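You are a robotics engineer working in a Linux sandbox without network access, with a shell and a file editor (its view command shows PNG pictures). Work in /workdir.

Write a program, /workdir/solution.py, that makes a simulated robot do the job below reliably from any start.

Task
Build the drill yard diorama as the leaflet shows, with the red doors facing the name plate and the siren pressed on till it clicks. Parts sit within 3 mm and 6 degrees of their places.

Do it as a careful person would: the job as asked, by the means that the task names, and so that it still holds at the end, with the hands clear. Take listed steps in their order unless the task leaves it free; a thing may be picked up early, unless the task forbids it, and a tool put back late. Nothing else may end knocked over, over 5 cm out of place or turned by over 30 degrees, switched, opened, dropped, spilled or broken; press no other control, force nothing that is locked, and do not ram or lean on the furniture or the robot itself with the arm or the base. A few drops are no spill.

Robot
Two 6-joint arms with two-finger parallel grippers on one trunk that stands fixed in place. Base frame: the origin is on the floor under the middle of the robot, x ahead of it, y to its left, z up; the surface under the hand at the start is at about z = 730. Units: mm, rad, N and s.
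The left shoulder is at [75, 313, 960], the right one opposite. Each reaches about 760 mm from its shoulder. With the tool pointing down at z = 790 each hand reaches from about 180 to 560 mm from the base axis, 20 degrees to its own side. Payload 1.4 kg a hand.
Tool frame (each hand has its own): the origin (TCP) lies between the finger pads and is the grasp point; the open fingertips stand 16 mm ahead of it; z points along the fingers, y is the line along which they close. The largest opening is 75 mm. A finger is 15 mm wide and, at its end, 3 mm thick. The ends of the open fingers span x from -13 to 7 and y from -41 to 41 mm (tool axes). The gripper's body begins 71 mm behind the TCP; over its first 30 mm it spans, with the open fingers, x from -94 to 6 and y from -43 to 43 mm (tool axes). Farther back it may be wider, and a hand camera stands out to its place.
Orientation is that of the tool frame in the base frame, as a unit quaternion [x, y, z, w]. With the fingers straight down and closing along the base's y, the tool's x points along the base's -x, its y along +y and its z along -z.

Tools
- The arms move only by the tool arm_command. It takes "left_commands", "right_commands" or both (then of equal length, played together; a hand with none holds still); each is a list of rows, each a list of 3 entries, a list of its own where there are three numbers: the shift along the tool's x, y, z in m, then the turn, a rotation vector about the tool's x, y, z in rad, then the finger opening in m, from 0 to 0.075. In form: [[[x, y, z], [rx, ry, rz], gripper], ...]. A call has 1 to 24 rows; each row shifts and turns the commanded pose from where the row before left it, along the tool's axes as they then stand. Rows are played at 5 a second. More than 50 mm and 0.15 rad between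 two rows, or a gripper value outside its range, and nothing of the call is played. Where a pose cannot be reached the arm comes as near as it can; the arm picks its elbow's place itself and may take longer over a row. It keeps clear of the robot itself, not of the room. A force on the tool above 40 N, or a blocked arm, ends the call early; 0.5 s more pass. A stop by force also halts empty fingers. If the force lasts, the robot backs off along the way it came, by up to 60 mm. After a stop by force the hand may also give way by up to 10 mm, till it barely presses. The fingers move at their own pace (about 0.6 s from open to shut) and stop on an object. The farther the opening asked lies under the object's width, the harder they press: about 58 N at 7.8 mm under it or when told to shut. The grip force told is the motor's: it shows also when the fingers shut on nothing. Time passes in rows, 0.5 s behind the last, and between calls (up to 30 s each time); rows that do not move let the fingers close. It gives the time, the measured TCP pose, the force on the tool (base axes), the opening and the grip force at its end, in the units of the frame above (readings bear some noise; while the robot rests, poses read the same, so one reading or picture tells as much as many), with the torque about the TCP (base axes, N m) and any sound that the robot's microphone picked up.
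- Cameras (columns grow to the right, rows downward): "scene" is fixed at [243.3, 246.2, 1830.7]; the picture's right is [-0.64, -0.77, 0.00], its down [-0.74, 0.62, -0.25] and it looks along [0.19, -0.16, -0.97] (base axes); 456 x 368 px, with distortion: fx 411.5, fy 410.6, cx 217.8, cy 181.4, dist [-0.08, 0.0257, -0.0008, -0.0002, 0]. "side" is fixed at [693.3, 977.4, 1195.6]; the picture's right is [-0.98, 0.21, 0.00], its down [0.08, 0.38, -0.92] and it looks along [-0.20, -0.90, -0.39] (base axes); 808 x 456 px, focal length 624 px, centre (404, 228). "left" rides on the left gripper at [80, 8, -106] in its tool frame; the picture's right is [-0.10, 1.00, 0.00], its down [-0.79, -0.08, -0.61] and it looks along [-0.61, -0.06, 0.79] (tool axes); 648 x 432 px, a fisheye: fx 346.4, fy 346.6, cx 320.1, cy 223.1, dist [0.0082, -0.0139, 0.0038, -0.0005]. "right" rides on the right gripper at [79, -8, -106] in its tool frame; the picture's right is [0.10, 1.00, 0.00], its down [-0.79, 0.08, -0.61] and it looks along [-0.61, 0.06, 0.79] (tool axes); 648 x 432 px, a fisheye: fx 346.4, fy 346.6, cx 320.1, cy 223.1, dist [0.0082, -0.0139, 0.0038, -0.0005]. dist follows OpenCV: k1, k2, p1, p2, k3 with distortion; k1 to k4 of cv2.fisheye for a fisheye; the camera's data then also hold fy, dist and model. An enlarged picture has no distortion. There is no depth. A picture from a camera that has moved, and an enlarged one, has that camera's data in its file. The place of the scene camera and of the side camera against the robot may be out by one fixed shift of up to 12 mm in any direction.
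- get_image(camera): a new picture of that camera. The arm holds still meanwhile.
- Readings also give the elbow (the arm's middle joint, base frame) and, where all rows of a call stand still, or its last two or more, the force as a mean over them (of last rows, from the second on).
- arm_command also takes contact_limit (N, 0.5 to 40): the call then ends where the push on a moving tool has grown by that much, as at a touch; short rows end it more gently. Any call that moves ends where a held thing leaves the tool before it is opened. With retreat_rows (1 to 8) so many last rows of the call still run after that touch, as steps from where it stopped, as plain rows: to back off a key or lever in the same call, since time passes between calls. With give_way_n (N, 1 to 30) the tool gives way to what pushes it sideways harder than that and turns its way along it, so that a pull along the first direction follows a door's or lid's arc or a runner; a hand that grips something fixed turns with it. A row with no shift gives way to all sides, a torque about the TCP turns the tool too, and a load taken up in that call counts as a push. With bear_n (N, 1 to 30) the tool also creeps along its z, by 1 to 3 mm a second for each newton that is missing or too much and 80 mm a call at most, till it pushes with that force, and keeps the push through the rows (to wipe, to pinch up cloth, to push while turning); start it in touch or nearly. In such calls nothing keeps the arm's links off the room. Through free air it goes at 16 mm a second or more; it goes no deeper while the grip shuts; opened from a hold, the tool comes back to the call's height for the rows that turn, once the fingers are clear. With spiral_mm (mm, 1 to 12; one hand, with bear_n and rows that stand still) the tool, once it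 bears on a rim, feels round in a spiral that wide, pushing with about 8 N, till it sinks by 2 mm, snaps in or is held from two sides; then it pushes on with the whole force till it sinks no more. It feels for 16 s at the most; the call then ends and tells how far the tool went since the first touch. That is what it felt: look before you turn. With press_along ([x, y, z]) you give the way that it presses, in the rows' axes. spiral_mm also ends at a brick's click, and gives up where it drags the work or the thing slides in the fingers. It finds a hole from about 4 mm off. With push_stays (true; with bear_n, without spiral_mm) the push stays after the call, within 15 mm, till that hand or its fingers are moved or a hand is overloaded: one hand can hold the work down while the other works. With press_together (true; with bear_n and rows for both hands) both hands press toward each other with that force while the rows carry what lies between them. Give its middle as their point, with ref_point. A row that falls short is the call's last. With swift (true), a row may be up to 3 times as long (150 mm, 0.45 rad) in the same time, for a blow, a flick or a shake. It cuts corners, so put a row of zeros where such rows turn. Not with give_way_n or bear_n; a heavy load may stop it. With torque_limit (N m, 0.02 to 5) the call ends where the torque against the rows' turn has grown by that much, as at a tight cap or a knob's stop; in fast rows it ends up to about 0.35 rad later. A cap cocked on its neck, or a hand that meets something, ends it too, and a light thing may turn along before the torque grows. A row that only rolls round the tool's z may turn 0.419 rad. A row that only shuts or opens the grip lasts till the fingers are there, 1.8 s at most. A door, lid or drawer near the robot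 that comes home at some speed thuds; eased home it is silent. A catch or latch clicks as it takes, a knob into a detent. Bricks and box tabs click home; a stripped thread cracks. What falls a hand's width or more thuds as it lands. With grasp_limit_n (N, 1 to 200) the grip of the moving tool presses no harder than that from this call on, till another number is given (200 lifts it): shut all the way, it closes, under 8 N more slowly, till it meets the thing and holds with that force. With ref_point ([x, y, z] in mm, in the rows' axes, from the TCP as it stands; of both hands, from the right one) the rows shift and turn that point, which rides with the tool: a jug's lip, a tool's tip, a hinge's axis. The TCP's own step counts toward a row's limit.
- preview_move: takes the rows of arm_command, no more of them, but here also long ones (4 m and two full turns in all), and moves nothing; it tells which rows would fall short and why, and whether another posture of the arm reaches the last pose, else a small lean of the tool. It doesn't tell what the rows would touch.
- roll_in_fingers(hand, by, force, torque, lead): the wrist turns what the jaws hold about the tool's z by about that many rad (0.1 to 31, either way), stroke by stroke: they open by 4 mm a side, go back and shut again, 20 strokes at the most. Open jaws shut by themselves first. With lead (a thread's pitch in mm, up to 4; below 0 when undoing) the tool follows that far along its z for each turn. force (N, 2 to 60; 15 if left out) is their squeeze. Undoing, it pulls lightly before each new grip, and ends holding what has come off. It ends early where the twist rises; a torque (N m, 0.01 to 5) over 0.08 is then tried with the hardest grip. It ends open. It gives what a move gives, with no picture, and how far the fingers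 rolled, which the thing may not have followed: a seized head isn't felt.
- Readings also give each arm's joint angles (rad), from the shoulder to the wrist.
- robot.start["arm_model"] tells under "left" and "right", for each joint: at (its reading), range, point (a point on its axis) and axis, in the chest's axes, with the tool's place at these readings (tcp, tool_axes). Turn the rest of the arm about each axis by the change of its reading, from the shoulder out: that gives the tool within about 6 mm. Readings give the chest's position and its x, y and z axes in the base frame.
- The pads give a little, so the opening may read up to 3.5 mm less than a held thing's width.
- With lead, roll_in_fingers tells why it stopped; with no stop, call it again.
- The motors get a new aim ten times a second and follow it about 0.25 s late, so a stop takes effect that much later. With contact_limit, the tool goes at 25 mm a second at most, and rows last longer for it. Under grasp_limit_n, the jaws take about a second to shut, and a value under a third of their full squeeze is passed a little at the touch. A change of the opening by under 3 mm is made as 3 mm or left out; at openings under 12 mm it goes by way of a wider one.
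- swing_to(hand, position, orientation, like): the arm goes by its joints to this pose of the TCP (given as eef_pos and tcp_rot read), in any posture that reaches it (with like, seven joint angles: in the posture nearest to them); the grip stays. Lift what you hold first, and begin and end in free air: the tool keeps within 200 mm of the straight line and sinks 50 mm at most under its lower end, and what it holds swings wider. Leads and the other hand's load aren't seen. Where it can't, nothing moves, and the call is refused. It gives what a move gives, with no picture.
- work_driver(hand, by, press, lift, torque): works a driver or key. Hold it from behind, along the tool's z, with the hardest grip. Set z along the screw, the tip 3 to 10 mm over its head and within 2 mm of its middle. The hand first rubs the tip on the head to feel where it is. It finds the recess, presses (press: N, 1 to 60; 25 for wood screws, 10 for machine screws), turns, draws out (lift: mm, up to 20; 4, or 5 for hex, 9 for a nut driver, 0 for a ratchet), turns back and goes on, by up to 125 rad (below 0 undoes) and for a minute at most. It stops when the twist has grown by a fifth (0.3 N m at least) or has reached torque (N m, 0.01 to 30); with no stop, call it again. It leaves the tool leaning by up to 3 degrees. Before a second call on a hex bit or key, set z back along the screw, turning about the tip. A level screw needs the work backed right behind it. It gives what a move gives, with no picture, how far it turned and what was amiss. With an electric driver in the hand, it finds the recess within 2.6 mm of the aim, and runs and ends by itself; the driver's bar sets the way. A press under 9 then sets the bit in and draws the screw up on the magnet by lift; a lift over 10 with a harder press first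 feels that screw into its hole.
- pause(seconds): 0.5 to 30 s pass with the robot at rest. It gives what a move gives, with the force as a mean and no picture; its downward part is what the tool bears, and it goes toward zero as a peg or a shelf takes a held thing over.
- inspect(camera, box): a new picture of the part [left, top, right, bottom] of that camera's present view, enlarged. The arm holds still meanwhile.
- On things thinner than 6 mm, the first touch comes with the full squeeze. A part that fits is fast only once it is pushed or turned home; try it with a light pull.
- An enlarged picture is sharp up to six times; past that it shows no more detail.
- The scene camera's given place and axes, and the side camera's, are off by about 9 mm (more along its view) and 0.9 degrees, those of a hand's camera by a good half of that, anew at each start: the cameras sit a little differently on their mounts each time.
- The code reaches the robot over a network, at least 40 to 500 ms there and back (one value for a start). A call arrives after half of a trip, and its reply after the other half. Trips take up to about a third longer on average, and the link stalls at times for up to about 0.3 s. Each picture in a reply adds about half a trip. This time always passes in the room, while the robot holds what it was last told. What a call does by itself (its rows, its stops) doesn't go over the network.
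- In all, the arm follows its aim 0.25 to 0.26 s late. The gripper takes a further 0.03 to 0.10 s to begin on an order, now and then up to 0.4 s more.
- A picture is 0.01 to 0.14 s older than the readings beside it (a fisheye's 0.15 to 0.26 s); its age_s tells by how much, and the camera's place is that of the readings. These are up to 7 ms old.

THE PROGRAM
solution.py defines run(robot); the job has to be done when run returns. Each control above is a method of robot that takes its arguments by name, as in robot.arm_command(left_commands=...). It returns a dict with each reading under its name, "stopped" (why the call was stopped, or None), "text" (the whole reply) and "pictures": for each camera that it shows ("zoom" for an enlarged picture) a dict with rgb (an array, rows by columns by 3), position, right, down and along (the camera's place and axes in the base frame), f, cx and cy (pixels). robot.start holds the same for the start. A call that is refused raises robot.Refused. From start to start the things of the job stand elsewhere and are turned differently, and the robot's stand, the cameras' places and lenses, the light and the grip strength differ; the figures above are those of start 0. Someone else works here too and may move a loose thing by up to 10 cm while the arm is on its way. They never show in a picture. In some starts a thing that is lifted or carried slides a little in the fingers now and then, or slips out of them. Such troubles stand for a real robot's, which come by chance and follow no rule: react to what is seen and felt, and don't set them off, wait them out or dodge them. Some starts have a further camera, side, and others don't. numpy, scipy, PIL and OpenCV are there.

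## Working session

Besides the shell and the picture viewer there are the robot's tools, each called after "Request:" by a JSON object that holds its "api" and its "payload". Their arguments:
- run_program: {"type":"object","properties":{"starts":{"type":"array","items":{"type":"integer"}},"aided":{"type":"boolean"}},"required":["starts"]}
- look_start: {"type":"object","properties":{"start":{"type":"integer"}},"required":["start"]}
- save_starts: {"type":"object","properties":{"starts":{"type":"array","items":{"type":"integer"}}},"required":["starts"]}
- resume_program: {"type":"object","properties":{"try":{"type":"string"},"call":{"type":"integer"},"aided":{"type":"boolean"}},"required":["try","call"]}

Start 0 reads:
time: 0.0
left_eef_pos: [305.2, 547.8, 958.4]
left_tcp_rot: [-0.006, 1.0, 0.009, 0.001]
left_wrist_force: [0.0, 0.1, 0.4]
left_ft_torque: [0.02, 0.01, 0.02]
left_grip_width: 75.0
left_grip_force: 0.1
left_joint angles: [-0.703, 0.412, 0.0, 1.41, 1.306, 1.583, -0.693]
left_elbow: [156.0, 381.0, 1202.0]
right_eef_pos: [266.6, -61.1, 995.3]
right_tcp_rot: [-0.006, 1.0, -0.003, 0.004]
right_wrist_force: [1.3, 0.2, 0.7]
right_ft_torque: [0.04, -0.02, 0.02]
right_grip_width: 75.0
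right_grip_force: 0.1
right_joint angles: [0.766, 0.286, 0.0, 1.435, 1.419, 1.58, 0.754]
right_elbow: [127.9, -234.0, 1213.1]
chest position: [-0.2, -0.0, 960.1]
chest axes: [[1.0, 0.0004, 0.0], [-0.0004, 1.0, 0.0], [0.0, 0.0, 1.0]]
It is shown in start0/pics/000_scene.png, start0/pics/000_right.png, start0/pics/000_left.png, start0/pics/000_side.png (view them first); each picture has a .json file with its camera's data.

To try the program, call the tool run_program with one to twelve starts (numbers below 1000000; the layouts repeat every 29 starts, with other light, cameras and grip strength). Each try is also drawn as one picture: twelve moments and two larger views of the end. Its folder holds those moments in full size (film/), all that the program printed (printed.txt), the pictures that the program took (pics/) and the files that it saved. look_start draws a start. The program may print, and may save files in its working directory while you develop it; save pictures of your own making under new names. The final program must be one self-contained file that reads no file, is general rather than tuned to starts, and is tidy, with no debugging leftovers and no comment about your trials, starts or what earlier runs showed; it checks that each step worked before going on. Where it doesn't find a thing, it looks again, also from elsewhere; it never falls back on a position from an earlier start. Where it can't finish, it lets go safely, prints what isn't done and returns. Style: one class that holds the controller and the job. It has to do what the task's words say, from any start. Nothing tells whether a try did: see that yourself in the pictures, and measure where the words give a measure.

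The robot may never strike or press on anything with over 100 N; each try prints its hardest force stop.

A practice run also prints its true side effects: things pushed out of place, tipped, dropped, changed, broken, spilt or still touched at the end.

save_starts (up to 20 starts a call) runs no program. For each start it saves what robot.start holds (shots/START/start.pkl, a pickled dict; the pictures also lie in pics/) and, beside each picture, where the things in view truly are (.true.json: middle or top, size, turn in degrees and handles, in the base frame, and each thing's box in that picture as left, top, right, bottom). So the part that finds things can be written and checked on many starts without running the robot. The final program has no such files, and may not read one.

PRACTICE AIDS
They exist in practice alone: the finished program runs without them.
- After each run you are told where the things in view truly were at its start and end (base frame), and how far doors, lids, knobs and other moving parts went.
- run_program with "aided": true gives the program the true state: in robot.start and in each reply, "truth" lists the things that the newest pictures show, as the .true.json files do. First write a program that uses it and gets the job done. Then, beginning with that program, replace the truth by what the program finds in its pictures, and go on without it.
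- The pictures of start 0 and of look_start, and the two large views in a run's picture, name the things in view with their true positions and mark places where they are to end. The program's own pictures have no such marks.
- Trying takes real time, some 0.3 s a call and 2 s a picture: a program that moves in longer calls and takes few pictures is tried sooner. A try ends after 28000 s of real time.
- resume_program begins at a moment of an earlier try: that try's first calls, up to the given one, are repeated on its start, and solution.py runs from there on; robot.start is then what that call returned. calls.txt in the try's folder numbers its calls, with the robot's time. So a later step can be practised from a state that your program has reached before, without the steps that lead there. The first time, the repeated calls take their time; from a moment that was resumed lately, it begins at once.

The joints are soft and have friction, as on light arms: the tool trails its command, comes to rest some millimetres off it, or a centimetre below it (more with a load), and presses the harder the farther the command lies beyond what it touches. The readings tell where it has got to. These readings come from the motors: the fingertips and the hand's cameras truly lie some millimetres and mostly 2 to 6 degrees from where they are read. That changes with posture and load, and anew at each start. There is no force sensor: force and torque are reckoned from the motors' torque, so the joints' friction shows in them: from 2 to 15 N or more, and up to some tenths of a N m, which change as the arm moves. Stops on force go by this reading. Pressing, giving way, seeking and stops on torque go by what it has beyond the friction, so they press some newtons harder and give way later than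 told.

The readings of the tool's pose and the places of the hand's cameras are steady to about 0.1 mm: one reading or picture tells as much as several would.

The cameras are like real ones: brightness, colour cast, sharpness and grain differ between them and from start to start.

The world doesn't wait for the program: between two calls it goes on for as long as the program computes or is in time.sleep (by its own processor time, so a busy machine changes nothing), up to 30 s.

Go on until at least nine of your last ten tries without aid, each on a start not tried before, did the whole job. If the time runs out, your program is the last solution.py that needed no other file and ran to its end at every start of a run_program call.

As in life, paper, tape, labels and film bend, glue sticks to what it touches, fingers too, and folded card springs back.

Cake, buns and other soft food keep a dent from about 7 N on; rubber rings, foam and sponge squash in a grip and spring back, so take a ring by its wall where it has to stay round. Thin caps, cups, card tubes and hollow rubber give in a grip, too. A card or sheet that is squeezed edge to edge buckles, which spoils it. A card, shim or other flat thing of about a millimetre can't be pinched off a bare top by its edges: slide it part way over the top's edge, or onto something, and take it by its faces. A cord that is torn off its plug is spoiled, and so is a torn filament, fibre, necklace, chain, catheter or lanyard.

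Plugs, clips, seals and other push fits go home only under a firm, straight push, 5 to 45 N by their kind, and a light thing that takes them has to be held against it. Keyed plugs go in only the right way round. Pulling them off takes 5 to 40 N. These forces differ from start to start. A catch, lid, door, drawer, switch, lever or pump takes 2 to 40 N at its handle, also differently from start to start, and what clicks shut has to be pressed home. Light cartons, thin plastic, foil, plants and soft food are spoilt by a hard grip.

```bash
cd /workdir; ls -laR . | head -60; for f in start0/pics/*.json; do echo $f; cat $f; echo; done; python3 -c "import sys,numpy,scipy,cv2,PIL;print(sys.version,numpy.__version__,scipy.__version__,cv2.__version__,PIL.__version__)"; nproc; free -g
```

```text
.:
total 16
drwxr-xr-x  4 agent agent 4096 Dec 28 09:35 .
drwxr-xr-x 22 root  root  4096 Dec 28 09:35 ..
drwxr-xr-x  2 agent agent 4096 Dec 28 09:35 pics
drwxr-xr-x  3 agent agent 4096 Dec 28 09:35 start0

./pics:
total 8
drwxr-xr-x 2 agent agent 4096 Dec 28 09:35 .
drwxr-xr-x 4 agent agent 4096 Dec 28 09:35 ..

./start0:
total 12
drwxr-xr-x 3 agent agent 4096 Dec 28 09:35 .
drwxr-xr-x 4 agent agent 4096 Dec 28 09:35 ..
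drwxr-xr-x 2 agent agent 4096 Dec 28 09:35 pics

./start0/pics:
total 1572
drwxr-xr-x 2 agent agent   4096 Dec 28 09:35 .
drwxr-xr-x 3 agent agent   4096 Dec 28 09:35 ..
-rw-r--r-- 1 agent agent    274 Jan  1  1970 000_left.json
-rw-r--r-- 1 agent agent 321837 Jan  1  1970 000_left.png
-rw-r--r-- 1 agent agent    272 Jan  1  1970 000_right.json
-rw-r--r-- 1 agent agent 358873 Jan  1  1970 000_right.png
-rw-r--r-- 1 agent agent    275 Jan  1  1970 000_scene.json
-rw-r--r-- 1 agent agent 287068 Jan  1  1970 000_scene.png
-rw-r--r-- 1 agent agent    194 Jan  1  1970 000_side.json
-rw-r--r-- 1 agent agent 607127 Jan  1  1970 000_side.png
start0/pics/000_left.json
{"position": [225.8, 552.6, 1064.7], "right": [0.0885, 0.9959, 0.0176], "down": [0.7862, -0.0807, 0.6126], "along": [0.6116, -0.0405, -0.7901], "f": 346.4, "cx": 320.1, "cy": 223.1, "fy": 346.6, "dist": [0.0082, -0.0139, 0.0038, -0.0005], "model": "fisheye", "age_s": 0.179}
start0/pics/000_right.json
{"position": [184.6, -69.7, 1100.9], "right": [-0.1081, 0.9941, -0.0061], "down": [0.781, 0.0887, 0.6183], "along": [0.6151, 0.0621, -0.786], "f": 346.4, "cx": 320.1, "cy": 223.1, "fy": 346.6, "dist": [0.0082, -0.0139, 0.0038, -0.0005], "model": "fisheye", "age_s": 0.205}
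start0/pics/000_scene.json
{"position": [243.3, 246.2, 1830.7], "right": [-0.6411, -0.7675, 0.0], "down": [-0.7435, 0.6211, -0.2478], "along": [0.1902, -0.1589, -0.9688], "f": 411.5, "cx": 217.8, "cy": 181.4, "fy": 410.6, "dist": [-0.08, 0.0257, -0.0008, -0.0002, 0], "model": "radial", "age_s": 0.088}
start0/pics/000_side.json
{"position": [693.3, 977.4, 1195.6], "right": [-0.9773, 0.212, 0.0], "down": [0.0826, 0.3806, -0.921], "along": [-0.1952, -0.9001, -0.3895], "f": 624.3, "cx": 404.0, "cy": 228.0, "age_s": 0.065}
3.13.15 (main, Aug  5 2026, 12:25:43) [GCC 15.3.0] 2.3.5 1.16.1 4.12.0 12.3.0
2
               total        used        free      shared  buff/cache   available
Mem:               3           0           3           0           0           3
Swap:              0           0           0
```

View /workdir/start0/pics/000_scene.png

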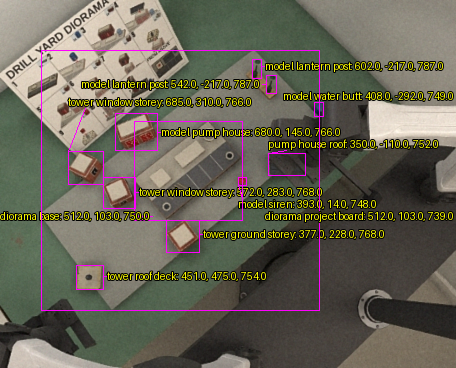

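View /workdir/start0/pics/000_right.png

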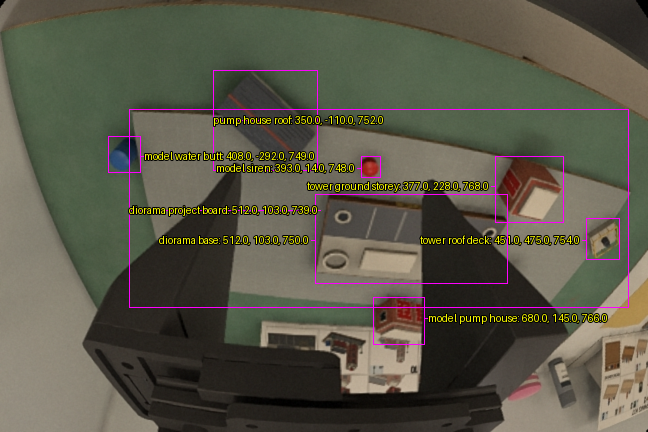

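View /workdir/start0/pics/000_left.png

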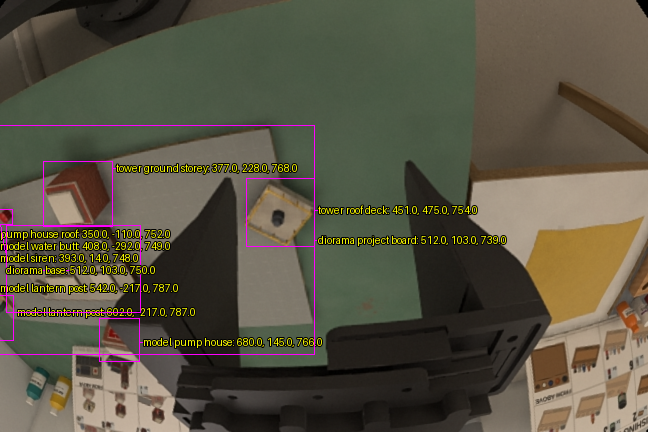

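View /workdir/start0/pics/000_side.png

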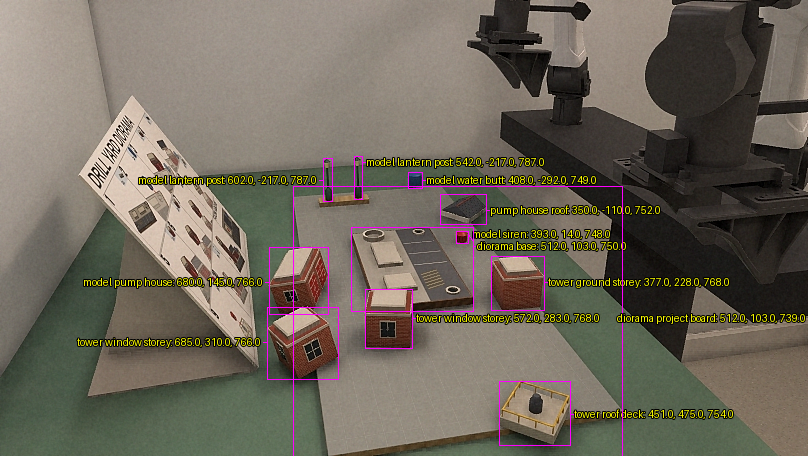

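Request:
{"api": "save_starts", "payload": {"starts": [0,1,2,3,4,5,6,7,8,9,10,11,12,13,14,15,16,17,18,19]}}

```text
shots/0: start.pkl, pics/000_scene.true.json, pics/000_right.true.json, pics/000_left.true.json, pics/000_side.true.json
shots/1: start.pkl, pics/000_scene.true.json, pics/000_right.true.json, pics/000_left.true.json, pics/000_side.true.json
shots/2: start.pkl, pics/000_scene.true.json, pics/000_right.true.json, pics/000_left.true.json, pics/000_side.true.json
shots/3: start.pkl, pics/000_scene.true.json, pics/000_right.true.json, pics/000_left.true.json, pics/000_side.true.json
shots/4: start.pkl, pics/000_scene.true.json, pics/000_right.true.json, pics/000_left.true.json, pics/000_side.true.json
shots/5: start.pkl, pics/000_scene.true.json, pics/000_right.true.json, pics/000_left.true.json, pics/000_side.true.json
shots/6: start.pkl, pics/000_scene.true.json, pics/000_right.true.json, pics/000_left.true.json, pics/000_side.true.json
shots/7: start.pkl, pics/000_scene.true.json, pics/000_right.true.json, pics/000_left.true.json, pics/000_side.true.json
shots/8: start.pkl, pics/000_scene.true.json, pics/000_right.true.json, pics/000_left.true.json, pics/000_side.true.json
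shots/9: start.pkl, pics/000_scene.true.json, pics/000_right.true.json, pics/000_left.true.json, pics/000_side.true.json
shots/10: start.pkl, pics/000_scene.true.json, pics/000_right.true.json, pics/000_left.true.json, pics/000_side.true.json
shots/11: start.pkl, pics/000_scene.true.json, pics/000_right.true.json, pics/000_left.true.json, pics/000_side.true.json
shots/12: start.pkl, pics/000_scene.true.json, pics/000_right.true.json, pics/000_left.true.json, pics/000_side.true.json
shots/13: start.pkl, pics/000_scene.true.json, pics/000_right.true.json, pics/000_left.true.json, pics/000_side.true.json
shots/14: start.pkl, pics/000_scene.true.json, pics/000_right.true.json, pics/000_left.true.json, pics/000_side.true.json
shots/15: start.pkl, pics/000_scene.true.json, pics/000_right.true.json, pics/000_left.true.json, pics/000_side.true.json
shots/16: start.pkl, pics/000_scene.true.json, pics/000_right.true.json, pics/000_left.true.json, pics/000_side.true.json
shots/17: start.pkl, pics/000_scene.true.json, pics/000_right.true.json, pics/000_left.true.json, pics/000_side.true.json
shots/18: start.pkl, pics/000_scene.true.json, pics/000_right.true.json, pics/000_left.true.json, pics/000_side.true.json
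shots/19: start.pkl, pics/000_scene.true.json, pics/000_right.true.json, pics/000_left.true.json, pics/000_side.true.json
```

```bash
cd /workdir; ls -R shots | head -40; cat shots/0/pics/*scene*.true.json 2>/dev/null || find shots/0 -type f
```

```text
shots:
0
1
10
11
12
13
14
15
16
17
18
19
2
3
4
5
6
7
8
9

shots/0:
pics
start.pkl

shots/0/pics:
000_left.json
000_left.png
000_left.true.json
000_right.json
000_right.png
000_right.true.json
000_scene.json
000_scene.png
000_scene.true.json
000_side.json
000_side.png
000_side.true.json

{"time_s": 0.0, "things": [{"name": "tower ground storey", "centre": [377.0, 228.0, 768.0], "size": [56.0, 56.0, 58.0], "yaw": -3.0, "tilt": 0, "foot_top_z": [739.0, 797.0], "box": [166, 220, 199, 252]}, {"name": "tower window storey", "centre": [572.0, 283.0, 768.0], "size": [56.0, 56.0, 58.0], "yaw": 165.0, "tilt": 0, "foot_top_z": [739.0, 797.0], "box": [103, 177, 135, 208]}, {"name": "tower window storey", "centre": [685.0, 310.0, 766.0], "size": [56.0, 56.0, 58.0], "yaw": -157.0, "tilt": 12, "foot_top_z": [730.0, 802.0], "box": [68, 151, 103, 184]}, {"name": "tower roof deck", "centre": [451.0, 475.0, 754.0], "size": [58.0, 58.0, 31.0], "yaw": -131.0, "tilt": 0, "foot_top_z": [739.0, 770.0], "box": [76, 265, 103, 289]}, {"name": "model pump house", "centre": [680.0, 145.0, 766.0], "size": [92.0, 52.0, 56.0], "yaw": -108.0, "tilt": 13, "foot_top_z": [730.0, 802.0], "box": [115, 113, 157, 150]}, {"name": "pump house roof", "centre": [350.0, -110.0, 752.0], "size": [98.0, 58.0, 27.0], "yaw": -128.0, "tilt": 10, "foot_top_z": [730.0, 775.0], "box": [268, 153, 305, 175]}, {"name": "model water butt", "centre": [408.0, -292.0, 749.0], "size": [30.0, 30.0, 38.0], "yaw": -163.0, "tilt": 0, "foot_top_z": [730.0, 768.0], "box": [314, 102, 323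, 116]}, {"name": "model lantern post", "centre": [542.0, -217.0, 787.0], "size": [15.0, 15.0, 97.0], "yaw": -90.0, "tilt": 0, "foot_top_z": [739.0, 836.0], "box": [266, 75, 276, 93]}, {"name": "model lantern post", "centre": [602.0, -217.0, 787.0], "size": [15.0, 15.0, 97.0], "yaw": -90.0, "tilt": 0, "foot_top_z": [739.0, 836.0], "box": [252, 59, 261, 78]}, {"name": "model siren", "centre": [393.0, 14.0, 748.0], "size": [21.0, 21.0, 18.0], "yaw": -132.0, "tilt": 0, "foot_top_z": [739.0, 757.0], "box": [238, 177, 246, 185]}, {"name": "diorama base", "centre": [512.0, 103.0, 750.0], "size": [260.0, 140.0, 22.0], "yaw": -90.0, "tilt": 0, "foot_top_z": [739.0, 761.0], "box": [134, 121, 242, 220]}, {"name": "diorama project board", "centre": [512.0, 103.0, 739.0], "size": [760.0, 320.0, 19.0], "yaw": -90.0, "tilt": 0, "foot_top_z": [730.0, 749.0], "box": [41, 50, 319, 310]}]}
```

Request:
{"api": "save_starts", "payload": {"starts": [20,21,22,23,24,25,26,27,28,29,30,31,32,33,34,35,36,37,38,39]}}

```text
shots/20: start.pkl, pics/000_scene.true.json, pics/000_right.true.json, pics/000_left.true.json, pics/000_side.true.json
shots/21: start.pkl, pics/000_scene.true.json, pics/000_right.true.json, pics/000_left.true.json, pics/000_side.true.json
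shots/22: start.pkl, pics/000_scene.true.json, pics/000_right.true.json, pics/000_left.true.json, pics/000_side.true.json
shots/23: start.pkl, pics/000_scene.true.json, pics/000_right.true.json, pics/000_left.true.json, pics/000_side.true.json
shots/24: start.pkl, pics/000_scene.true.json, pics/000_right.true.json, pics/000_left.true.json, pics/000_side.true.json
shots/25: start.pkl, pics/000_scene.true.json, pics/000_right.true.json, pics/000_left.true.json, pics/000_side.true.json
shots/26: start.pkl, pics/000_scene.true.json, pics/000_right.true.json, pics/000_left.true.json, pics/000_side.true.json
shots/27: start.pkl, pics/000_scene.true.json, pics/000_right.true.json, pics/000_left.true.json, pics/000_side.true.json
shots/28: start.pkl, pics/000_scene.true.json, pics/000_right.true.json, pics/000_left.true.json, pics/000_side.true.json
shots/29: start.pkl, pics/000_scene.true.json, pics/000_right.true.json, pics/000_left.true.json, pics/000_side.true.json
shots/30: start.pkl, pics/000_scene.true.json, pics/000_right.true.json, pics/000_left.true.json, pics/000_side.true.json
shots/31: start.pkl, pics/000_scene.true.json, pics/000_right.true.json, pics/000_left.true.json, pics/000_side.true.json
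shots/32: start.pkl, pics/000_scene.true.json, pics/000_right.true.json, pics/000_left.true.json, pics/000_side.true.json
shots/33: start.pkl, pics/000_scene.true.json, pics/000_right.true.json, pics/000_left.true.json, pics/000_side.true.json
shots/34: start.pkl, pics/000_scene.true.json, pics/000_right.true.json, pics/000_left.true.json, pics/000_side.true.json
shots/35: start.pkl, pics/000_scene.true.json, pics/000_right.true.json, pics/000_left.true.json, pics/000_side.true.json
shots/36: start.pkl, pics/000_scene.true.json, pics/000_right.true.json, pics/000_left.true.json, pics/000_side.true.json
shots/37: start.pkl, pics/000_scene.true.json, pics/000_right.true.json, pics/000_left.true.json, pics/000_side.true.json
shots/38: start.pkl, pics/000_scene.true.json, pics/000_right.true.json, pics/000_left.true.json, pics/000_side.true.json
shots/39: start.pkl, pics/000_scene.true.json, pics/000_right.true.json, pics/000_left.true.json, pics/000_side.true.json
```

```bash
cd /workdir; python3 -c "
import pickle,numpy as np,pprint
d=pickle.load(open('shots/0/start.pkl','rb'))
for k,v in d.items():
    if k=='pictures':
        for c,p in v.items():
            print(c,{a:(b.shape if a=='rgb' else b) for a,b in p.items()})
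    else:
        print(k,':',end=' '); pprint.pprint(v,width=200)
"
```

```text
stopped : None
text : ('time: 0.0\n'
 'left_eef_pos: [305.2, 547.8, 958.4]\n'
 'left_tcp_rot: [-0.006, 1.0, 0.009, 0.001]\n'
 'left_wrist_force: [0.0, 0.1, 0.4]\n'
 'left_ft_torque: [0.02, 0.01, 0.02]\n'
 'left_grip_width: 75.0\n'
 'left_grip_force: 0.1\n'
 'left_joint angles: [-0.703, 0.412, 0.0, 1.41, 1.306, 1.583, -0.693]\n'
 'left_elbow: [156.0, 381.0, 1202.0]\n'
 'right_eef_pos: [266.6, -61.1, 995.3]\n'
 'right_tcp_rot: [-0.006, 1.0, -0.003, 0.004]\n'
 'right_wrist_force: [1.3, 0.2, 0.7]\n'
 'right_ft_torque: [0.04, -0.02, 0.02]\n'
 'right_grip_width: 75.0\n'
 'right_grip_force: 0.1\n'
 'right_joint angles: [0.766, 0.286, 0.0, 1.435, 1.419, 1.58, 0.754]\n'
 'right_elbow: [127.9, -234.0, 1213.1]\n'
 'chest position: [-0.2, -0.0, 960.1]\n'
 'chest axes: [[1.0, 0.0004, 0.0], [-0.0004, 1.0, 0.0], [0.0, 0.0, 1.0]]')
time : 0.0
left_eef_pos : [305.2, 547.8, 958.4]
left_tcp_rot : [-0.006, 1.0, 0.009, 0.001]
left_wrist_force : [0.0, 0.1, 0.4]
left_ft_torque : [0.02, 0.01, 0.02]
left_grip_width : 75.0
left_grip_force : 0.1
left_joint angles : [-0.703, 0.412, 0.0, 1.41, 1.306, 1.583, -0.693]
left_elbow : [156.0, 381.0, 1202.0]
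right_eef_pos : [266.6, -61.1, 995.3]
right_tcp_rot : [-0.006, 1.0, -0.003, 0.004]
right_wrist_force : [1.3, 0.2, 0.7]
right_ft_torque : [0.04, -0.02, 0.02]
right_grip_width : 75.0
right_grip_force : 0.1
right_joint angles : [0.766, 0.286, 0.0, 1.435, 1.419, 1.58, 0.754]
right_elbow : [127.9, -234.0, 1213.1]
chest position : [-0.2, -0.0, 960.1]
chest axes : [[1.0, 0.0004, 0.0], [-0.0004, 1.0, 0.0], [0.0, 0.0, 1.0]]
scene {'position': array([ 243.3,  246.2, 1830.7]), 'right': array([-0.6411, -0.7675,  0.    ]), 'down': array([-0.7435,  0.6211, -0.2478]), 'along': array([ 0.1902, -0.1589, -0.9688]), 'f': 411.5, 'cx': 217.8, 'cy': 181.4, 'fy': 410.6, 'dist': array([-0.08  ,  0.0257, -0.0008, -0.0002,  0.    ]), 'model': 'radial', 'age_s': 0.088, 'rgb': (368, 456, 3)}
right {'position': array([ 184.6,  -69.7, 1100.9]), 'right': array([-0.1081,  0.9941, -0.0061]), 'down': array([0.781 , 0.0887, 0.6183]), 'along': array([ 0.6151,  0.0621, -0.786 ]), 'f': 346.4, 'cx': 320.1, 'cy': 223.1, 'fy': 346.6, 'dist': array([ 0.0082, -0.0139,  0.0038, -0.0005]), 'model': 'fisheye', 'age_s': 0.205, 'rgb': (432, 648, 3)}
left {'position': array([ 225.8,  552.6, 1064.7]), 'right': array([0.0885, 0.9959, 0.0176]), 'down': array([ 0.7862, -0.0807,  0.6126]), 'along': array([ 0.6116, -0.0405, -0.7901]), 'f': 346.4, 'cx': 320.1, 'cy': 223.1, 'fy': 346.6, 'dist': array([ 0.0082, -0.0139,  0.0038, -0.0005]), 'model': 'fisheye', 'age_s': 0.179, 'rgb': (432, 648, 3)}
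side {'position': array([ 693.3,  977.4, 1195.6]), 'right': array([-0.9773,  0.212 ,  0.    ]), 'down': array([ 0.0826,  0.3806, -0.921 ]), 'along': array([-0.1952, -0.9001, -0.3895]), 'f': 624.3, 'cx': 404.0, 'cy': 228.0, 'age_s': 0.065, 'rgb': (456, 808, 3)}
arm_model : {'left': {'at': [-0.70354, 0.41277, 0.0, 1.41058, 1.30551, 1.58301, -0.69272],
          'axis': [[0.0, 0.0, -1.0], [-0.6469, 0.7625, 0.0], [0.0, 0.0, 0.0], [-0.6469, 0.7625, 0.0], [-0.6469, 0.7625, 0.0], [0.7625, 0.6469, 0.0129], [-0.002, -0.0177, 0.9998]],
          'point': [[60.0, 300.0, -40.9], [75.3, 312.9, 0.0], [75.3, 312.9, 0.0], [156.0, 381.4, 241.8], [348.3, 544.6, 238.7], [379.2, 570.8, 165.3], [349.1, 545.9, 129.5]],
          'range': [[-2.58309, 3.01942], [-1.53589, 2.05949], [0.0, 0.0], [0.03491, 3.05433], [-1.53589, 1.53589], [0.03491, 3.10669], [-2.05949, 2.05949]],
          'slides': [False, False, False, False, False, False, False],
          'tcp': [305.4, 547.7, -1.6],
          'tool_axes': [[-0.9999, -0.011, -0.0022], [-0.011, 0.9998, 0.0176], [0.002, 0.0177, -0.9998]]},
 'right': {'at': [0.76672, 0.28623, 0.0, 1.43431, 1.41843, 1.58005, 0.75433],
           'axis': [[0.0, 0.0, 1.0], [-0.6938, 0.7201, 0.0], [0.0, 0.0, 0.0], [-0.6938, 0.7201, 0.0], [-0.6938, 0.7201, 0.0], [-0.7201, -0.6938, -0.0025], [0.0082, -0.0049, -1.0]],
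           'point': [[60.0, -300.0, -40.9], [74.4, -286.1, 0.0], [74.4, -286.1, 0.0], [128.1, -234.4, 253.3], [309.0, -60.1, 276.0], [337.6, -32.6, 202.1], [309.4, -60.2, 166.7]],
           'range': [[-2.58309, 3.01942], [-1.53589, 2.05949], [0.0, 0.0], [0.03491, 3.05433], [-1.53589, 1.53589], [0.03491, 3.10669], [-2.05949, 2.05949]],
           'slides': [False, False, False, False, False, False, False],
           'tcp': [266.5, -61.3, 35.4],
           'tool_axes': [[-0.9999, -0.0125, -0.0081], [-0.0125, 0.9999, -0.005], [0.0082, -0.0049, -1.0]]}}
```

View /workdir/shots/0/pics/000_side.png

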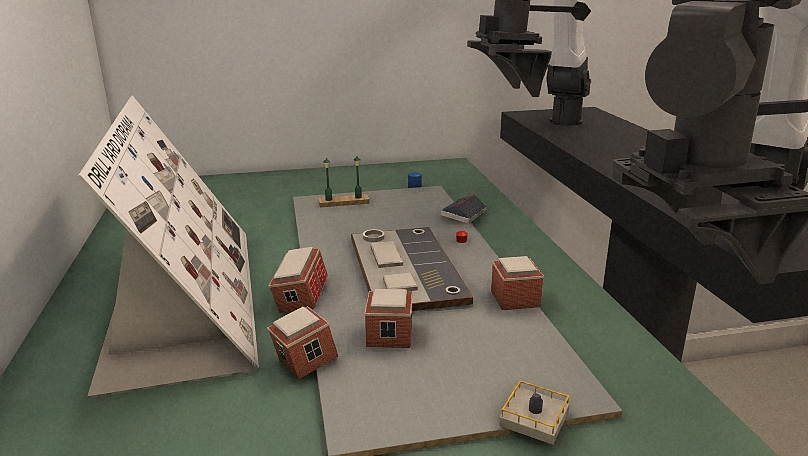

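```bash
cd /workdir; cat > solution.py <<'E'
import numpy as np
from PIL import Image
def run(robot):
    def z(cam,box,name):
        r=robot.inspect(camera=cam,box=box)
        p=r['pictures']['zoom']
        print(name,{k:(v.shape if k=='rgb' else v) for k,v in p.items()}, r['time'] if 'time' in r else None)
        Image.fromarray(p['rgb']).save(name+'.png')
        return r
    r=z('scene',[0,0,200,160],'leaf')
    print(r['text'])
    z('scene',[50,0,150,80],'leaf1')
    z('scene',[0,30,100,110],'leaf2')
    z('scene',[30,70,130,150],'leaf3')
    z('scene',[100,10,200,90],'leaf4')
    z('scene',[125,110,250,225],'base')
    z('side',[260,230,430,390],'st')
    z('side',[340,215,490,320],'base2')
    z('side',[480,370,590,450],'deck')
    z('side',[300,145,440,215],'posts')
    z('side',[430,185,560,315],'roof')
E
python3 - <<'E'
import json,glob,pickle,numpy as np
for s in range(40):
    th={}
    allt=[]
    for c in ['scene','side','left','right']:
        try: t=json.load(open(f'/workdir/shots/{s}/pics/000_{c}.true.json'))
        except: continue
        for x in t['things']:
            k=(x['name'],tuple(x['centre']))
            th[k]=x
    print('---',s)
    for k,x in sorted(th.items()):
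        print('  ',x['name'],x['centre'],x['size'],x['yaw'],x['tilt'],x['foot_top_z'],{a:b for a,b in x.items() if a not in('name','centre','size','yaw','tilt','foot_top_z','box')} or '')
    if s>=7: break
E
```

```text
--- 0
   diorama base [512.0, 103.0, 750.0] [260.0, 140.0, 22.0] -90.0 0 [739.0, 761.0] 
   diorama project board [512.0, 103.0, 739.0] [760.0, 320.0, 19.0] -90.0 0 [730.0, 749.0] 
   model lantern post [542.0, -217.0, 787.0] [15.0, 15.0, 97.0] -90.0 0 [739.0, 836.0] 
   model lantern post [602.0, -217.0, 787.0] [15.0, 15.0, 97.0] -90.0 0 [739.0, 836.0] 
   model pump house [680.0, 145.0, 766.0] [92.0, 52.0, 56.0] -108.0 13 [730.0, 802.0] 
   model siren [393.0, 14.0, 748.0] [21.0, 21.0, 18.0] -132.0 0 [739.0, 757.0] 
   model water butt [408.0, -292.0, 749.0] [30.0, 30.0, 38.0] -163.0 0 [730.0, 768.0] 
   pump house roof [350.0, -110.0, 752.0] [98.0, 58.0, 27.0] -128.0 10 [730.0, 775.0] 
   tower ground storey [377.0, 228.0, 768.0] [56.0, 56.0, 58.0] -3.0 0 [739.0, 797.0] 
   tower roof deck [451.0, 475.0, 754.0] [58.0, 58.0, 31.0] -131.0 0 [739.0, 770.0] 
   tower window storey [572.0, 283.0, 768.0] [56.0, 56.0, 58.0] 165.0 0 [739.0, 797.0] 
   tower window storey [685.0, 310.0, 766.0] [56.0, 56.0, 58.0] -157.0 12 [730.0, 802.0] 
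--- 1
   diorama base [412.0, 103.0, 750.0] [260.0, 140.0, 22.0] -90.0 0 [739.0, 761.0] 
   diorama leaflet [728.0, 52.0, 863.0] [420.0, 193.0, 265.0] -90.0 0 [730.0, 995.0] 
   diorama project board [412.0, 103.0, 739.0] [760.0, 320.0, 19.0] -90.0 0 [730.0, 749.0] 
   model lantern post [442.0, -217.0, 787.0] [15.0, 15.0, 97.0] -90.0 0 [739.0, 836.0] 
   model lantern post [502.0, -217.0, 787.0] [15.0, 15.0, 97.0] -90.0 0 [739.0, 836.0] 
   model pump house [569.0, -72.0, 767.0] [92.0, 52.0, 56.0] 81.0 0 [739.0, 795.0] 
   model siren [292.0, -56.0, 748.0] [21.0, 21.0, 18.0] 154.0 0 [739.0, 757.0] 
   model water butt [347.0, -303.0, 744.0] [30.0, 30.0, 38.0] -180.0 90 [726.0, 763.0] 
   pump house roof [332.0, -140.0, 752.0] [98.0, 58.0, 27.0] 157.0 0 [739.0, 766.0] 
   tower ground storey [257.0, 185.0, 768.0] [56.0, 56.0, 58.0] 71.0 0 [739.0, 797.0] 
   tower roof deck [323.0, 388.0, 754.0] [58.0, 58.0, 31.0] 29.0 0 [739.0, 770.0] 
   tower window storey [495.0, 482.0, 768.0] [56.0, 56.0, 58.0] 134.0 0 [739.0, 797.0] 
   tower window storey [561.0, 152.0, 768.0] [56.0, 56.0, 58.0] -160.0 0 [739.0, 797.0] 
--- 2
   diorama base [412.0, 103.0, 750.0] [260.0, 140.0, 22.0] -90.0 0 [739.0, 761.0] 
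   diorama project board [412.0, 103.0, 739.0] [760.0, 320.0, 19.0] -90.0 0 [730.0, 749.0] 
   model lantern post [442.0, -217.0, 787.0] [15.0, 15.0, 97.0] -90.0 0 [739.0, 836.0] 
   model lantern post [502.0, -217.0, 787.0] [15.0, 15.0, 97.0] -90.0 0 [739.0, 836.0] 
   model pump house [537.0, -135.0, 767.0] [92.0, 52.0, 56.0] -95.0 0 [739.0, 795.0] 
   model siren [286.0, -8.0, 748.0] [21.0, 21.0, 18.0] -131.0 0 [739.0, 757.0] 
   model water butt [290.0, -238.0, 758.0] [30.0, 30.0, 38.0] 36.0 0 [739.0, 777.0] 
   pump house roof [417.0, -112.0, 752.0] [98.0, 58.0, 27.0] -90.0 0 [739.0, 766.0] 
   tower ground storey [308.0, 311.0, 768.0] [56.0, 56.0, 58.0] 69.0 0 [739.0, 797.0] 
   tower roof deck [371.0, 424.0, 754.0] [58.0, 58.0, 31.0] -84.0 0 [739.0, 770.0] 
   tower window storey [480.0, 456.0, 768.0] [56.0, 56.0, 58.0] -14.0 0 [739.0, 797.0] 
   tower window storey [590.0, 145.0, 765.0] [56.0, 56.0, 58.0] -38.0 10 [730.0, 801.0] 
--- 3
   diorama base [512.0, 103.0, 750.0] [260.0, 140.0, 22.0] -90.0 0 [739.0, 761.0] 
   diorama project board [512.0, 103.0, 739.0] [760.0, 320.0, 19.0] -90.0 0 [730.0, 749.0] 
   model lantern post [542.0, -217.0, 787.0] [15.0, 15.0, 97.0] -90.0 0 [739.0, 836.0] 
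   model lantern post [602.0, -217.0, 787.0] [15.0, 15.0, 97.0] -90.0 0 [739.0, 836.0] 
   model pump house [713.0, -180.0, 763.0] [92.0, 52.0, 56.0] 113.0 11 [730.0, 795.0] 
   model siren [417.0, -68.0, 748.0] [21.0, 21.0, 18.0] 35.0 0 [739.0, 757.0] 
   model water butt [366.0, -198.0, 758.0] [30.0, 30.0, 38.0] 156.0 0 [739.0, 777.0] 
   pump house roof [517.0, -112.0, 752.0] [98.0, 58.0, 27.0] -90.0 0 [739.0, 766.0] 
   tower ground storey [367.0, 245.0, 768.0] [56.0, 56.0, 58.0] 140.0 0 [739.0, 797.0] 
   tower roof deck [392.0, 419.0, 754.0] [58.0, 58.0, 31.0] -164.0 0 [739.0, 770.0] 
   tower window storey [486.0, 325.0, 768.0] [56.0, 56.0, 58.0] 23.0 0 [739.0, 797.0] 
   tower window storey [649.0, 397.0, 768.0] [56.0, 56.0, 58.0] -76.0 0 [739.0, 797.0] 
--- 4
   diorama base [462.0, 103.0, 750.0] [260.0, 140.0, 22.0] -90.0 0 [739.0, 761.0] 
   diorama project board [462.0, 103.0, 739.0] [760.0, 320.0, 19.0] -90.0 0 [730.0, 749.0] 
   model lantern post [492.0, -217.0, 787.0] [15.0, 15.0, 97.0] -90.0 0 [739.0, 836.0] 
   model lantern post [552.0, -217.0, 787.0] [15.0, 15.0, 97.0] -90.0 0 [739.0, 836.0] 
   model pump house [482.0, -301.0, 763.0] [92.0, 52.0, 56.0] 6.0 13 [730.0, 796.0] 
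   model siren [285.0, -104.0, 740.0] [21.0, 21.0, 18.0] -89.0 86 [726.0, 753.0] 
   model water butt [348.0, -208.0, 758.0] [30.0, 30.0, 38.0] 165.0 0 [739.0, 777.0] 
   pump house roof [413.0, -99.0, 752.0] [98.0, 58.0, 27.0] 58.0 0 [739.0, 766.0] 
   tower ground storey [343.0, 222.0, 768.0] [56.0, 56.0, 58.0] -92.0 0 [739.0, 797.0] 
   tower roof deck [380.0, 459.0, 754.0] [58.0, 58.0, 31.0] 61.0 0 [739.0, 770.0] 
   tower window storey [609.0, 420.0, 768.0] [56.0, 56.0, 58.0] 111.0 0 [739.0, 797.0] 
   tower window storey [639.0, 161.0, 765.0] [56.0, 56.0, 58.0] -114.0 11 [730.0, 801.0] 
--- 5
   diorama base [462.0, 3.0, 750.0] [260.0, 140.0, 22.0] -90.0 0 [739.0, 761.0] 
   diorama project board [462.0, 3.0, 739.0] [760.0, 320.0, 19.0] -90.0 0 [730.0, 749.0] 
   model lantern post [492.0, -317.0, 787.0] [15.0, 15.0, 97.0] -90.0 0 [739.0, 836.0] 
   model lantern post [552.0, -317.0, 787.0] [15.0, 15.0, 97.0] -90.0 0 [739.0, 836.0] 
   model pump house [582.0, 43.0, 767.0] [92.0, 52.0, 56.0] 84.0 0 [739.0, 795.0] 
   model siren [355.0, -216.0, 748.0] [21.0, 21.0, 18.0] -172.0 0 [739.0, 757.0] 
   model water butt [384.0, -326.0, 758.0] [30.0, 30.0, 38.0] -34.0 0 [739.0, 777.0] 
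   pump house roof [310.0, -57.0, 752.0] [98.0, 58.0, 27.0] -34.0 0 [739.0, 766.0] 
   tower ground storey [328.0, 85.0, 768.0] [56.0, 56.0, 58.0] 166.0 0 [739.0, 797.0] 
   tower roof deck [364.0, 339.0, 754.0] [58.0, 58.0, 31.0] 112.0 0 [739.0, 770.0] 
   tower window storey [538.0, 329.0, 768.0] [56.0, 56.0, 58.0] 4.0 0 [739.0, 797.0] 
   tower window storey [591.0, 177.0, 768.0] [56.0, 56.0, 58.0] 102.0 0 [739.0, 797.0] 
--- 6
   diorama base [462.0, 103.0, 750.0] [260.0, 140.0, 22.0] -90.0 0 [739.0, 761.0] 
   diorama project board [462.0, 103.0, 739.0] [760.0, 320.0, 19.0] -90.0 0 [730.0, 749.0] 
   model lantern post [492.0, -217.0, 787.0] [15.0, 15.0, 97.0] -90.0 0 [739.0, 836.0] 
   model lantern post [552.0, -217.0, 787.0] [15.0, 15.0, 97.0] -90.0 0 [739.0, 836.0] 
   model pump house [619.0, 138.0, 767.0] [92.0, 52.0, 56.0] 62.0 0 [739.0, 795.0] 
   model siren [366.0, -129.0, 748.0] [21.0, 21.0, 18.0] 28.0 0 [739.0, 757.0] 
   model water butt [395.0, -274.0, 758.0] [30.0, 30.0, 38.0] 42.0 0 [739.0, 777.0] 
   pump house roof [475.0, -97.0, 752.0] [98.0, 58.0, 27.0] -80.0 0 [739.0, 766.0] 
   tower ground storey [287.0, 235.0, 766.0] [56.0, 56.0, 58.0] 18.0 12 [730.0, 801.0] 
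   tower roof deck [350.0, 355.0, 754.0] [58.0, 58.0, 31.0] 27.0 0 [739.0, 770.0] 
   tower window storey [562.0, 397.0, 768.0] [56.0, 56.0, 58.0] -32.0 0 [739.0, 797.0] 
   tower window storey [605.0, 243.0, 768.0] [56.0, 56.0, 58.0] -156.0 0 [739.0, 797.0] 
--- 7
   diorama base [512.0, 53.0, 750.0] [260.0, 140.0, 22.0] -90.0 0 [739.0, 761.0] 
   diorama project board [512.0, 53.0, 739.0] [760.0, 320.0, 19.0] -90.0 0 [730.0, 749.0] 
   model lantern post [542.0, -267.0, 787.0] [15.0, 15.0, 97.0] -90.0 0 [739.0, 836.0] 
   model lantern post [602.0, -267.0, 787.0] [15.0, 15.0, 97.0] -90.0 0 [739.0, 836.0] 
   model pump house [659.0, -2.0, 767.0] [92.0, 52.0, 56.0] -168.0 0 [739.0, 795.0] 
   model siren [403.0, -142.0, 748.0] [21.0, 21.0, 18.0] -13.0 0 [739.0, 757.0] 
   model water butt [456.0, -316.0, 758.0] [30.0, 30.0, 38.0] -107.0 0 [739.0, 777.0] 
   pump house roof [370.0, -27.0, 752.0] [98.0, 58.0, 27.0] 173.0 0 [739.0, 766.0] 
   tower ground storey [387.0, 217.0, 768.0] [56.0, 56.0, 58.0] 147.0 0 [739.0, 797.0] 
   tower roof deck [409.0, 331.0, 754.0] [58.0, 58.0, 31.0] 75.0 0 [739.0, 770.0] 
   tower window storey [501.0, 391.0, 768.0] [56.0, 56.0, 58.0] 156.0 0 [739.0, 797.0] 
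   tower window storey [601.0, 401.0, 768.0] [56.0, 56.0, 58.0] 40.0 0 [739.0, 797.0] 
```

Request:
{"api": "run_program", "payload": {"starts": [0]}}

```text
start 0: the program ran to its end; ended at 5 s after 11 calls; force stops 0; side effects: none; picture: runs/003_start0/film.png
truly, at the start (base frame, mm): tower ground storey middle [377.0, 228.0, 768.0], turned -3.0 degrees; tower window storey middle [572.0, 283.0, 768.0], turned 165.0 degrees; tower window storey middle [685.0, 310.0, 766.0], turned -157.0 degrees; tower roof deck middle [451.0, 475.0, 754.0], turned -131.0 degrees; model pump house middle [680.0, 145.0, 766.0], turned -108.0 degrees; pump house roof middle [350.0, -110.0, 752.0], turned -128.0 degrees; model water butt middle [408.0, -292.0, 749.0], turned -163.0 degrees; model lantern post middle [542.0, -217.0, 787.0], turned -90.0 degrees; model lantern post middle [602.0, -217.0, 787.0], turned -90.0 degrees; model siren middle [393.0, 14.0, 748.0], turned -132.0 degrees; diorama base middle [512.0, 103.0, 750.0], turned -90.0 degrees; diorama project board middle [512.0, 103.0, 739.0], turned -90.0 degrees
truly, at the end (base frame, mm): tower ground storey middle [377.0, 228.0, 768.0], turned -3.0 degrees; tower window storey middle [572.0, 283.0, 768.0], turned 165.0 degrees; tower window storey middle [685.0, 310.0, 766.0], turned -157.0 degrees; tower roof deck middle [451.0, 475.0, 754.0], turned -131.0 degrees; model pump house middle [680.0, 145.0, 766.0], turned -108.0 degrees; pump house roof middle [350.0, -110.0, 752.0], turned -128.0 degrees; model water butt middle [408.0, -292.0, 749.0], turned -163.0 degrees; model lantern post middle [542.0, -217.0, 787.0], turned -90.0 degrees; model lantern post middle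 [602.0, -217.0, 787.0], turned -90.0 degrees; model siren middle [393.0, 14.0, 748.0], turned -132.0 degrees; diorama base middle [512.0, 103.0, 750.0], turned -90.0 degrees; diorama project board middle [512.0, 103.0, 739.0], turned -90.0 degrees
89, -0.9688]), 'f': 1805.1, 'cx': 755.3, 'cy': 819.4, 'age_s': 0.091, 'rgb': (373, 456, 3)} None
leaf2 {'position': array([ 243.3,  246.2, 1830.7]), 'right': array([-0.6411, -0.7675,  0.    ]), 'down': array([-0.7435,  0.6211, -0.2478]), 'along': array([ 0.1902, -0.1589, -0.9688]), 'f': 1778.1, 'cx': 969.3, 'cy': 679.4, 'age_s': 0.047, 'rgb': (373, 456, 3)} None
leaf3 {'position': array([ 243.3,  246.2, 1830.7]), 'right': array([-0.6411, -0.7675,  0.    ]), 'down': array([-0.7435,  0.6211, -0.2478]), 'along': array([ 0.1902, -0.1589, -0.9688]), 'f': 1811.2, 'cx': 843.7, 'cy': 506.3, 'age_s': 0.079, 'rgb': (373, 456, 3)} None
leaf4 {'position': array([ 243.3,  246.2, 1830.7]), 'right': array([-0.6411, -0.7675,  0.    ]), 'down': array([-0.7435,  0.6211, -0.2478]), 'along': array([ 0.1902, -0.1589, -0.9688]), 'f': 1836.2, 'cx': 535.5, 'cy': 781.4, 'age_s': 0.074, 'rgb': (373, 456, 3)} None
base {'position': array([ 243.3,  246.2, 1830.7]), 'right': array([-0.6411, -0.7675,  0.    ]), 'down': array([-0.7435,  0.6211, -0.2478]), 'along': array([ 0.1902, -0.1589, -0.9688]), 'f': 1322.5, 'cx': 326.1, 'cy': 231.1, 'age_s': 0.096, 'rgb': (373, 456, 3)} None
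st {'position': array([ 693.3,  977.4, 1195.6]), 'right': array([-0.9773,  0.212 ,  0.    ]), 'down': array([ 0.0826,  0.3806, -0.921 ]), 'along': array([-0.1952, -0.9001, -0.3895]), 'f': 1779.3, 'cx': 572.1, 'cy': -5.7, 'age_s': 0.049, 'rgb': (456, 808, 3)} None
base2 {'position': array([ 693.3,  977.4, 1195.6]), 'right': array([-0.9773,  0.212 ,  0.    ]), 'down': array([ 0.0826,  0.3806, -0.921 ]), 'along': array([-0.1952, -0.9001, -0.3895]), 'f': 2711.3, 'cx': 356.2, 'cy': 56.5, 'age_s': 0.105, 'rgb': (456, 808, 3)} None
deck {'position': array([ 693.3,  977.4, 1195.6]), 'right': array([-0.9773,  0.212 ,  0.    ]), 'down': array([ 0.0826,  0.3806, -0.921 ]), 'along': array([-0.1952, -0.9001, -0.3895]), 'f': 3558.5, 'cx': -342.7, 'cy': -809.4, 'age_s': 0.087, 'rgb': (456, 808, 3)} None
posts {'position': array([ 693.3,  977.4, 1195.6]), 'right': array([-0.9773,  0.212 ,  0.    ]), 'down': array([ 0.0826,  0.3806, -0.921 ]), 'along': array([-0.1952, -0.9001, -0.3895]), 'f': 3603.1, 'cx': 600.2, 'cy': 505.0, 'age_s': 0.107, 'rgb': (456, 808, 3)} None
roof {'position': array([ 693.3,  977.4, 1195.6]), 'right': array([-0.9773,  0.212 ,  0.    ]), 'down': array([ 0.0826,  0.3806, -0.921 ]), 'along': array([-0.1952, -0.9001, -0.3895]), 'f': 2189.9, 'cx': 84.8, 'cy': 150.8, 'age_s': 0.1, 'rgb': (456, 808, 3)} None
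```

```bash
cd /workdir; ls -R runs/003_start0 | head -50; cat runs/003_start0/printed.txt | head -30; cat runs/003_start0/calls.txt
```

```text
runs/003_start0:
base.png
base2.png
calls.txt
deck.png
film
film.png
leaf.png
leaf1.png
leaf2.png
leaf3.png
leaf4.png
pics
posts.png
printed.txt
roof.png
solution.py
st.png

runs/003_start0/film:
00_0s.png
01_0s.png
02_0s.png
03_5s.png
04_5s.png
05_5s.png
06_5s.png
07_5s.png
08_5s.png
09_5s.png
10_5s.png
11_5s.png

runs/003_start0/pics:
000_left.json
000_left.png
000_right.json
000_right.png
000_scene.json
000_scene.png
000_side.json
000_side.png
001_zoom.json
001_zoom.png
002_zoom.json
002_zoom.png
003_zoom.json
003_zoom.png
004_zoom.json
004_zoom.png
leaf {'position': array([ 243.3,  246.2, 1830.7]), 'right': array([-0.6411, -0.7675,  0.    ]), 'down': array([-0.7435,  0.6211, -0.2478]), 'along': array([ 0.1902, -0.1589, -0.9688]), 'f': 904.5, 'cx': 494.9, 'cy': 416.2, 'age_s': 0.049, 'rgb': (373, 456, 3)} None
2.20 times; it has an f, cx and cy of its own
leaf1 {'position': array([ 243.3,  246.2, 1830.7]), 'right': array([-0.6411, -0.7675,  0.    ]), 'down': array([-0.7435,  0.6211, -0.2478]), 'along': array([ 0.1902, -0.1589, -0.9688]), 'f': 1805.1, 'cx': 755.3, 'cy': 819.4, 'age_s': 0.091, 'rgb': (373, 456, 3)} None
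leaf2 {'position': array([ 243.3,  246.2, 1830.7]), 'right': array([-0.6411, -0.7675,  0.    ]), 'down': array([-0.7435,  0.6211, -0.2478]), 'along': array([ 0.1902, -0.1589, -0.9688]), 'f': 1778.1, 'cx': 969.3, 'cy': 679.4, 'age_s': 0.047, 'rgb': (373, 456, 3)} None
leaf3 {'position': array([ 243.3,  246.2, 1830.7]), 'right': array([-0.6411, -0.7675,  0.    ]), 'down': array([-0.7435,  0.6211, -0.2478]), 'along': array([ 0.1902, -0.1589, -0.9688]), 'f': 1811.2, 'cx': 843.7, 'cy': 506.3, 'age_s': 0.079, 'rgb': (373, 456, 3)} None
leaf4 {'position': array([ 243.3,  246.2, 1830.7]), 'right': array([-0.6411, -0.7675,  0.    ]), 'down': array([-0.7435,  0.6211, -0.2478]), 'along': array([ 0.1902, -0.1589, -0.9688]), 'f': 1836.2, 'cx': 535.5, 'cy': 781.4, 'age_s': 0.074, 'rgb': (373, 456, 3)} None
base {'position': array([ 243.3,  246.2, 1830.7]), 'right': array([-0.6411, -0.7675,  0.    ]), 'down': array([-0.7435,  0.6211, -0.2478]), 'along': array([ 0.1902, -0.1589, -0.9688]), 'f': 1322.5, 'cx': 326.1, 'cy': 231.1, 'age_s': 0.096, 'rgb': (373, 456, 3)} None
st {'position': array([ 693.3,  977.4, 1195.6]), 'right': array([-0.9773,  0.212 ,  0.    ]), 'down': array([ 0.0826,  0.3806, -0.921 ]), 'along': array([-0.1952, -0.9001, -0.3895]), 'f': 1779.3, 'cx': 572.1, 'cy': -5.7, 'age_s': 0.049, 'rgb': (456, 808, 3)} None
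base2 {'position': array([ 693.3,  977.4, 1195.6]), 'right': array([-0.9773,  0.212 ,  0.    ]), 'down': array([ 0.0826,  0.3806, -0.921 ]), 'along': array([-0.1952, -0.9001, -0.3895]), 'f': 2711.3, 'cx': 356.2, 'cy': 56.5, 'age_s': 0.105, 'rgb': (456, 808, 3)} None
deck {'position': array([ 693.3,  977.4, 1195.6]), 'right': array([-0.9773,  0.212 ,  0.    ]), 'down': array([ 0.0826,  0.3806, -0.921 ]), 'along': array([-0.1952, -0.9001, -0.3895]), 'f': 3558.5, 'cx': -342.7, 'cy': -809.4, 'age_s': 0.087, 'rgb': (456, 808, 3)} None
posts {'position': array([ 693.3,  977.4, 1195.6]), 'right': array([-0.9773,  0.212 ,  0.    ]), 'down': array([ 0.0826,  0.3806, -0.921 ]), 'along': array([-0.1952, -0.9001, -0.3895]), 'f': 3603.1, 'cx': 600.2, 'cy': 505.0, 'age_s': 0.107, 'rgb': (456, 808, 3)} None
roof {'position': array([ 693.3,  977.4, 1195.6]), 'right': array([-0.9773,  0.212 ,  0.    ]), 'down': array([ 0.0826,  0.3806, -0.921 ]), 'along': array([-0.1952, -0.9001, -0.3895]), 'f': 2189.9, 'cx': 84.8, 'cy': 150.8, 'age_s': 0.1, 'rgb': (456, 808, 3)} None
1 0.2 s inspect
2 0.6 s inspect
3 1.0 s inspect
4 1.4 s inspect
5 1.9 s inspect
6 2.3 s inspect
7 2.8 s inspect
8 3.3 s inspect
9 3.9 s inspect
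10 4.4 s inspect
11 5.0 s inspect
```

View /workdir/runs/003_start0/film.png

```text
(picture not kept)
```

```bash
cd /workdir/runs/003_start0; python3 -c "
from PIL import Image
ims=[Image.open(f'leaf{i}.png').resize((912,746),Image.LANCZOS) for i in (1,2,3,4)]
W=Image.new('RGB',(1824,1492))
for i,m in enumerate(ims): W.paste(m,((i%2)*912,(i//2)*746))
W.save('/tmp/leaf.png')
ims=[Image.open(f'{n}.png') for n in ('st','base2','deck','posts','roof','base')]
W=Image.new('RGB',(1616,456*3))
for i,m in enumerate(ims): W.paste(m,((i%2)*808,(i//2)*456))
W.save('/tmp/parts.png')
"
```

```text
(no output)
```

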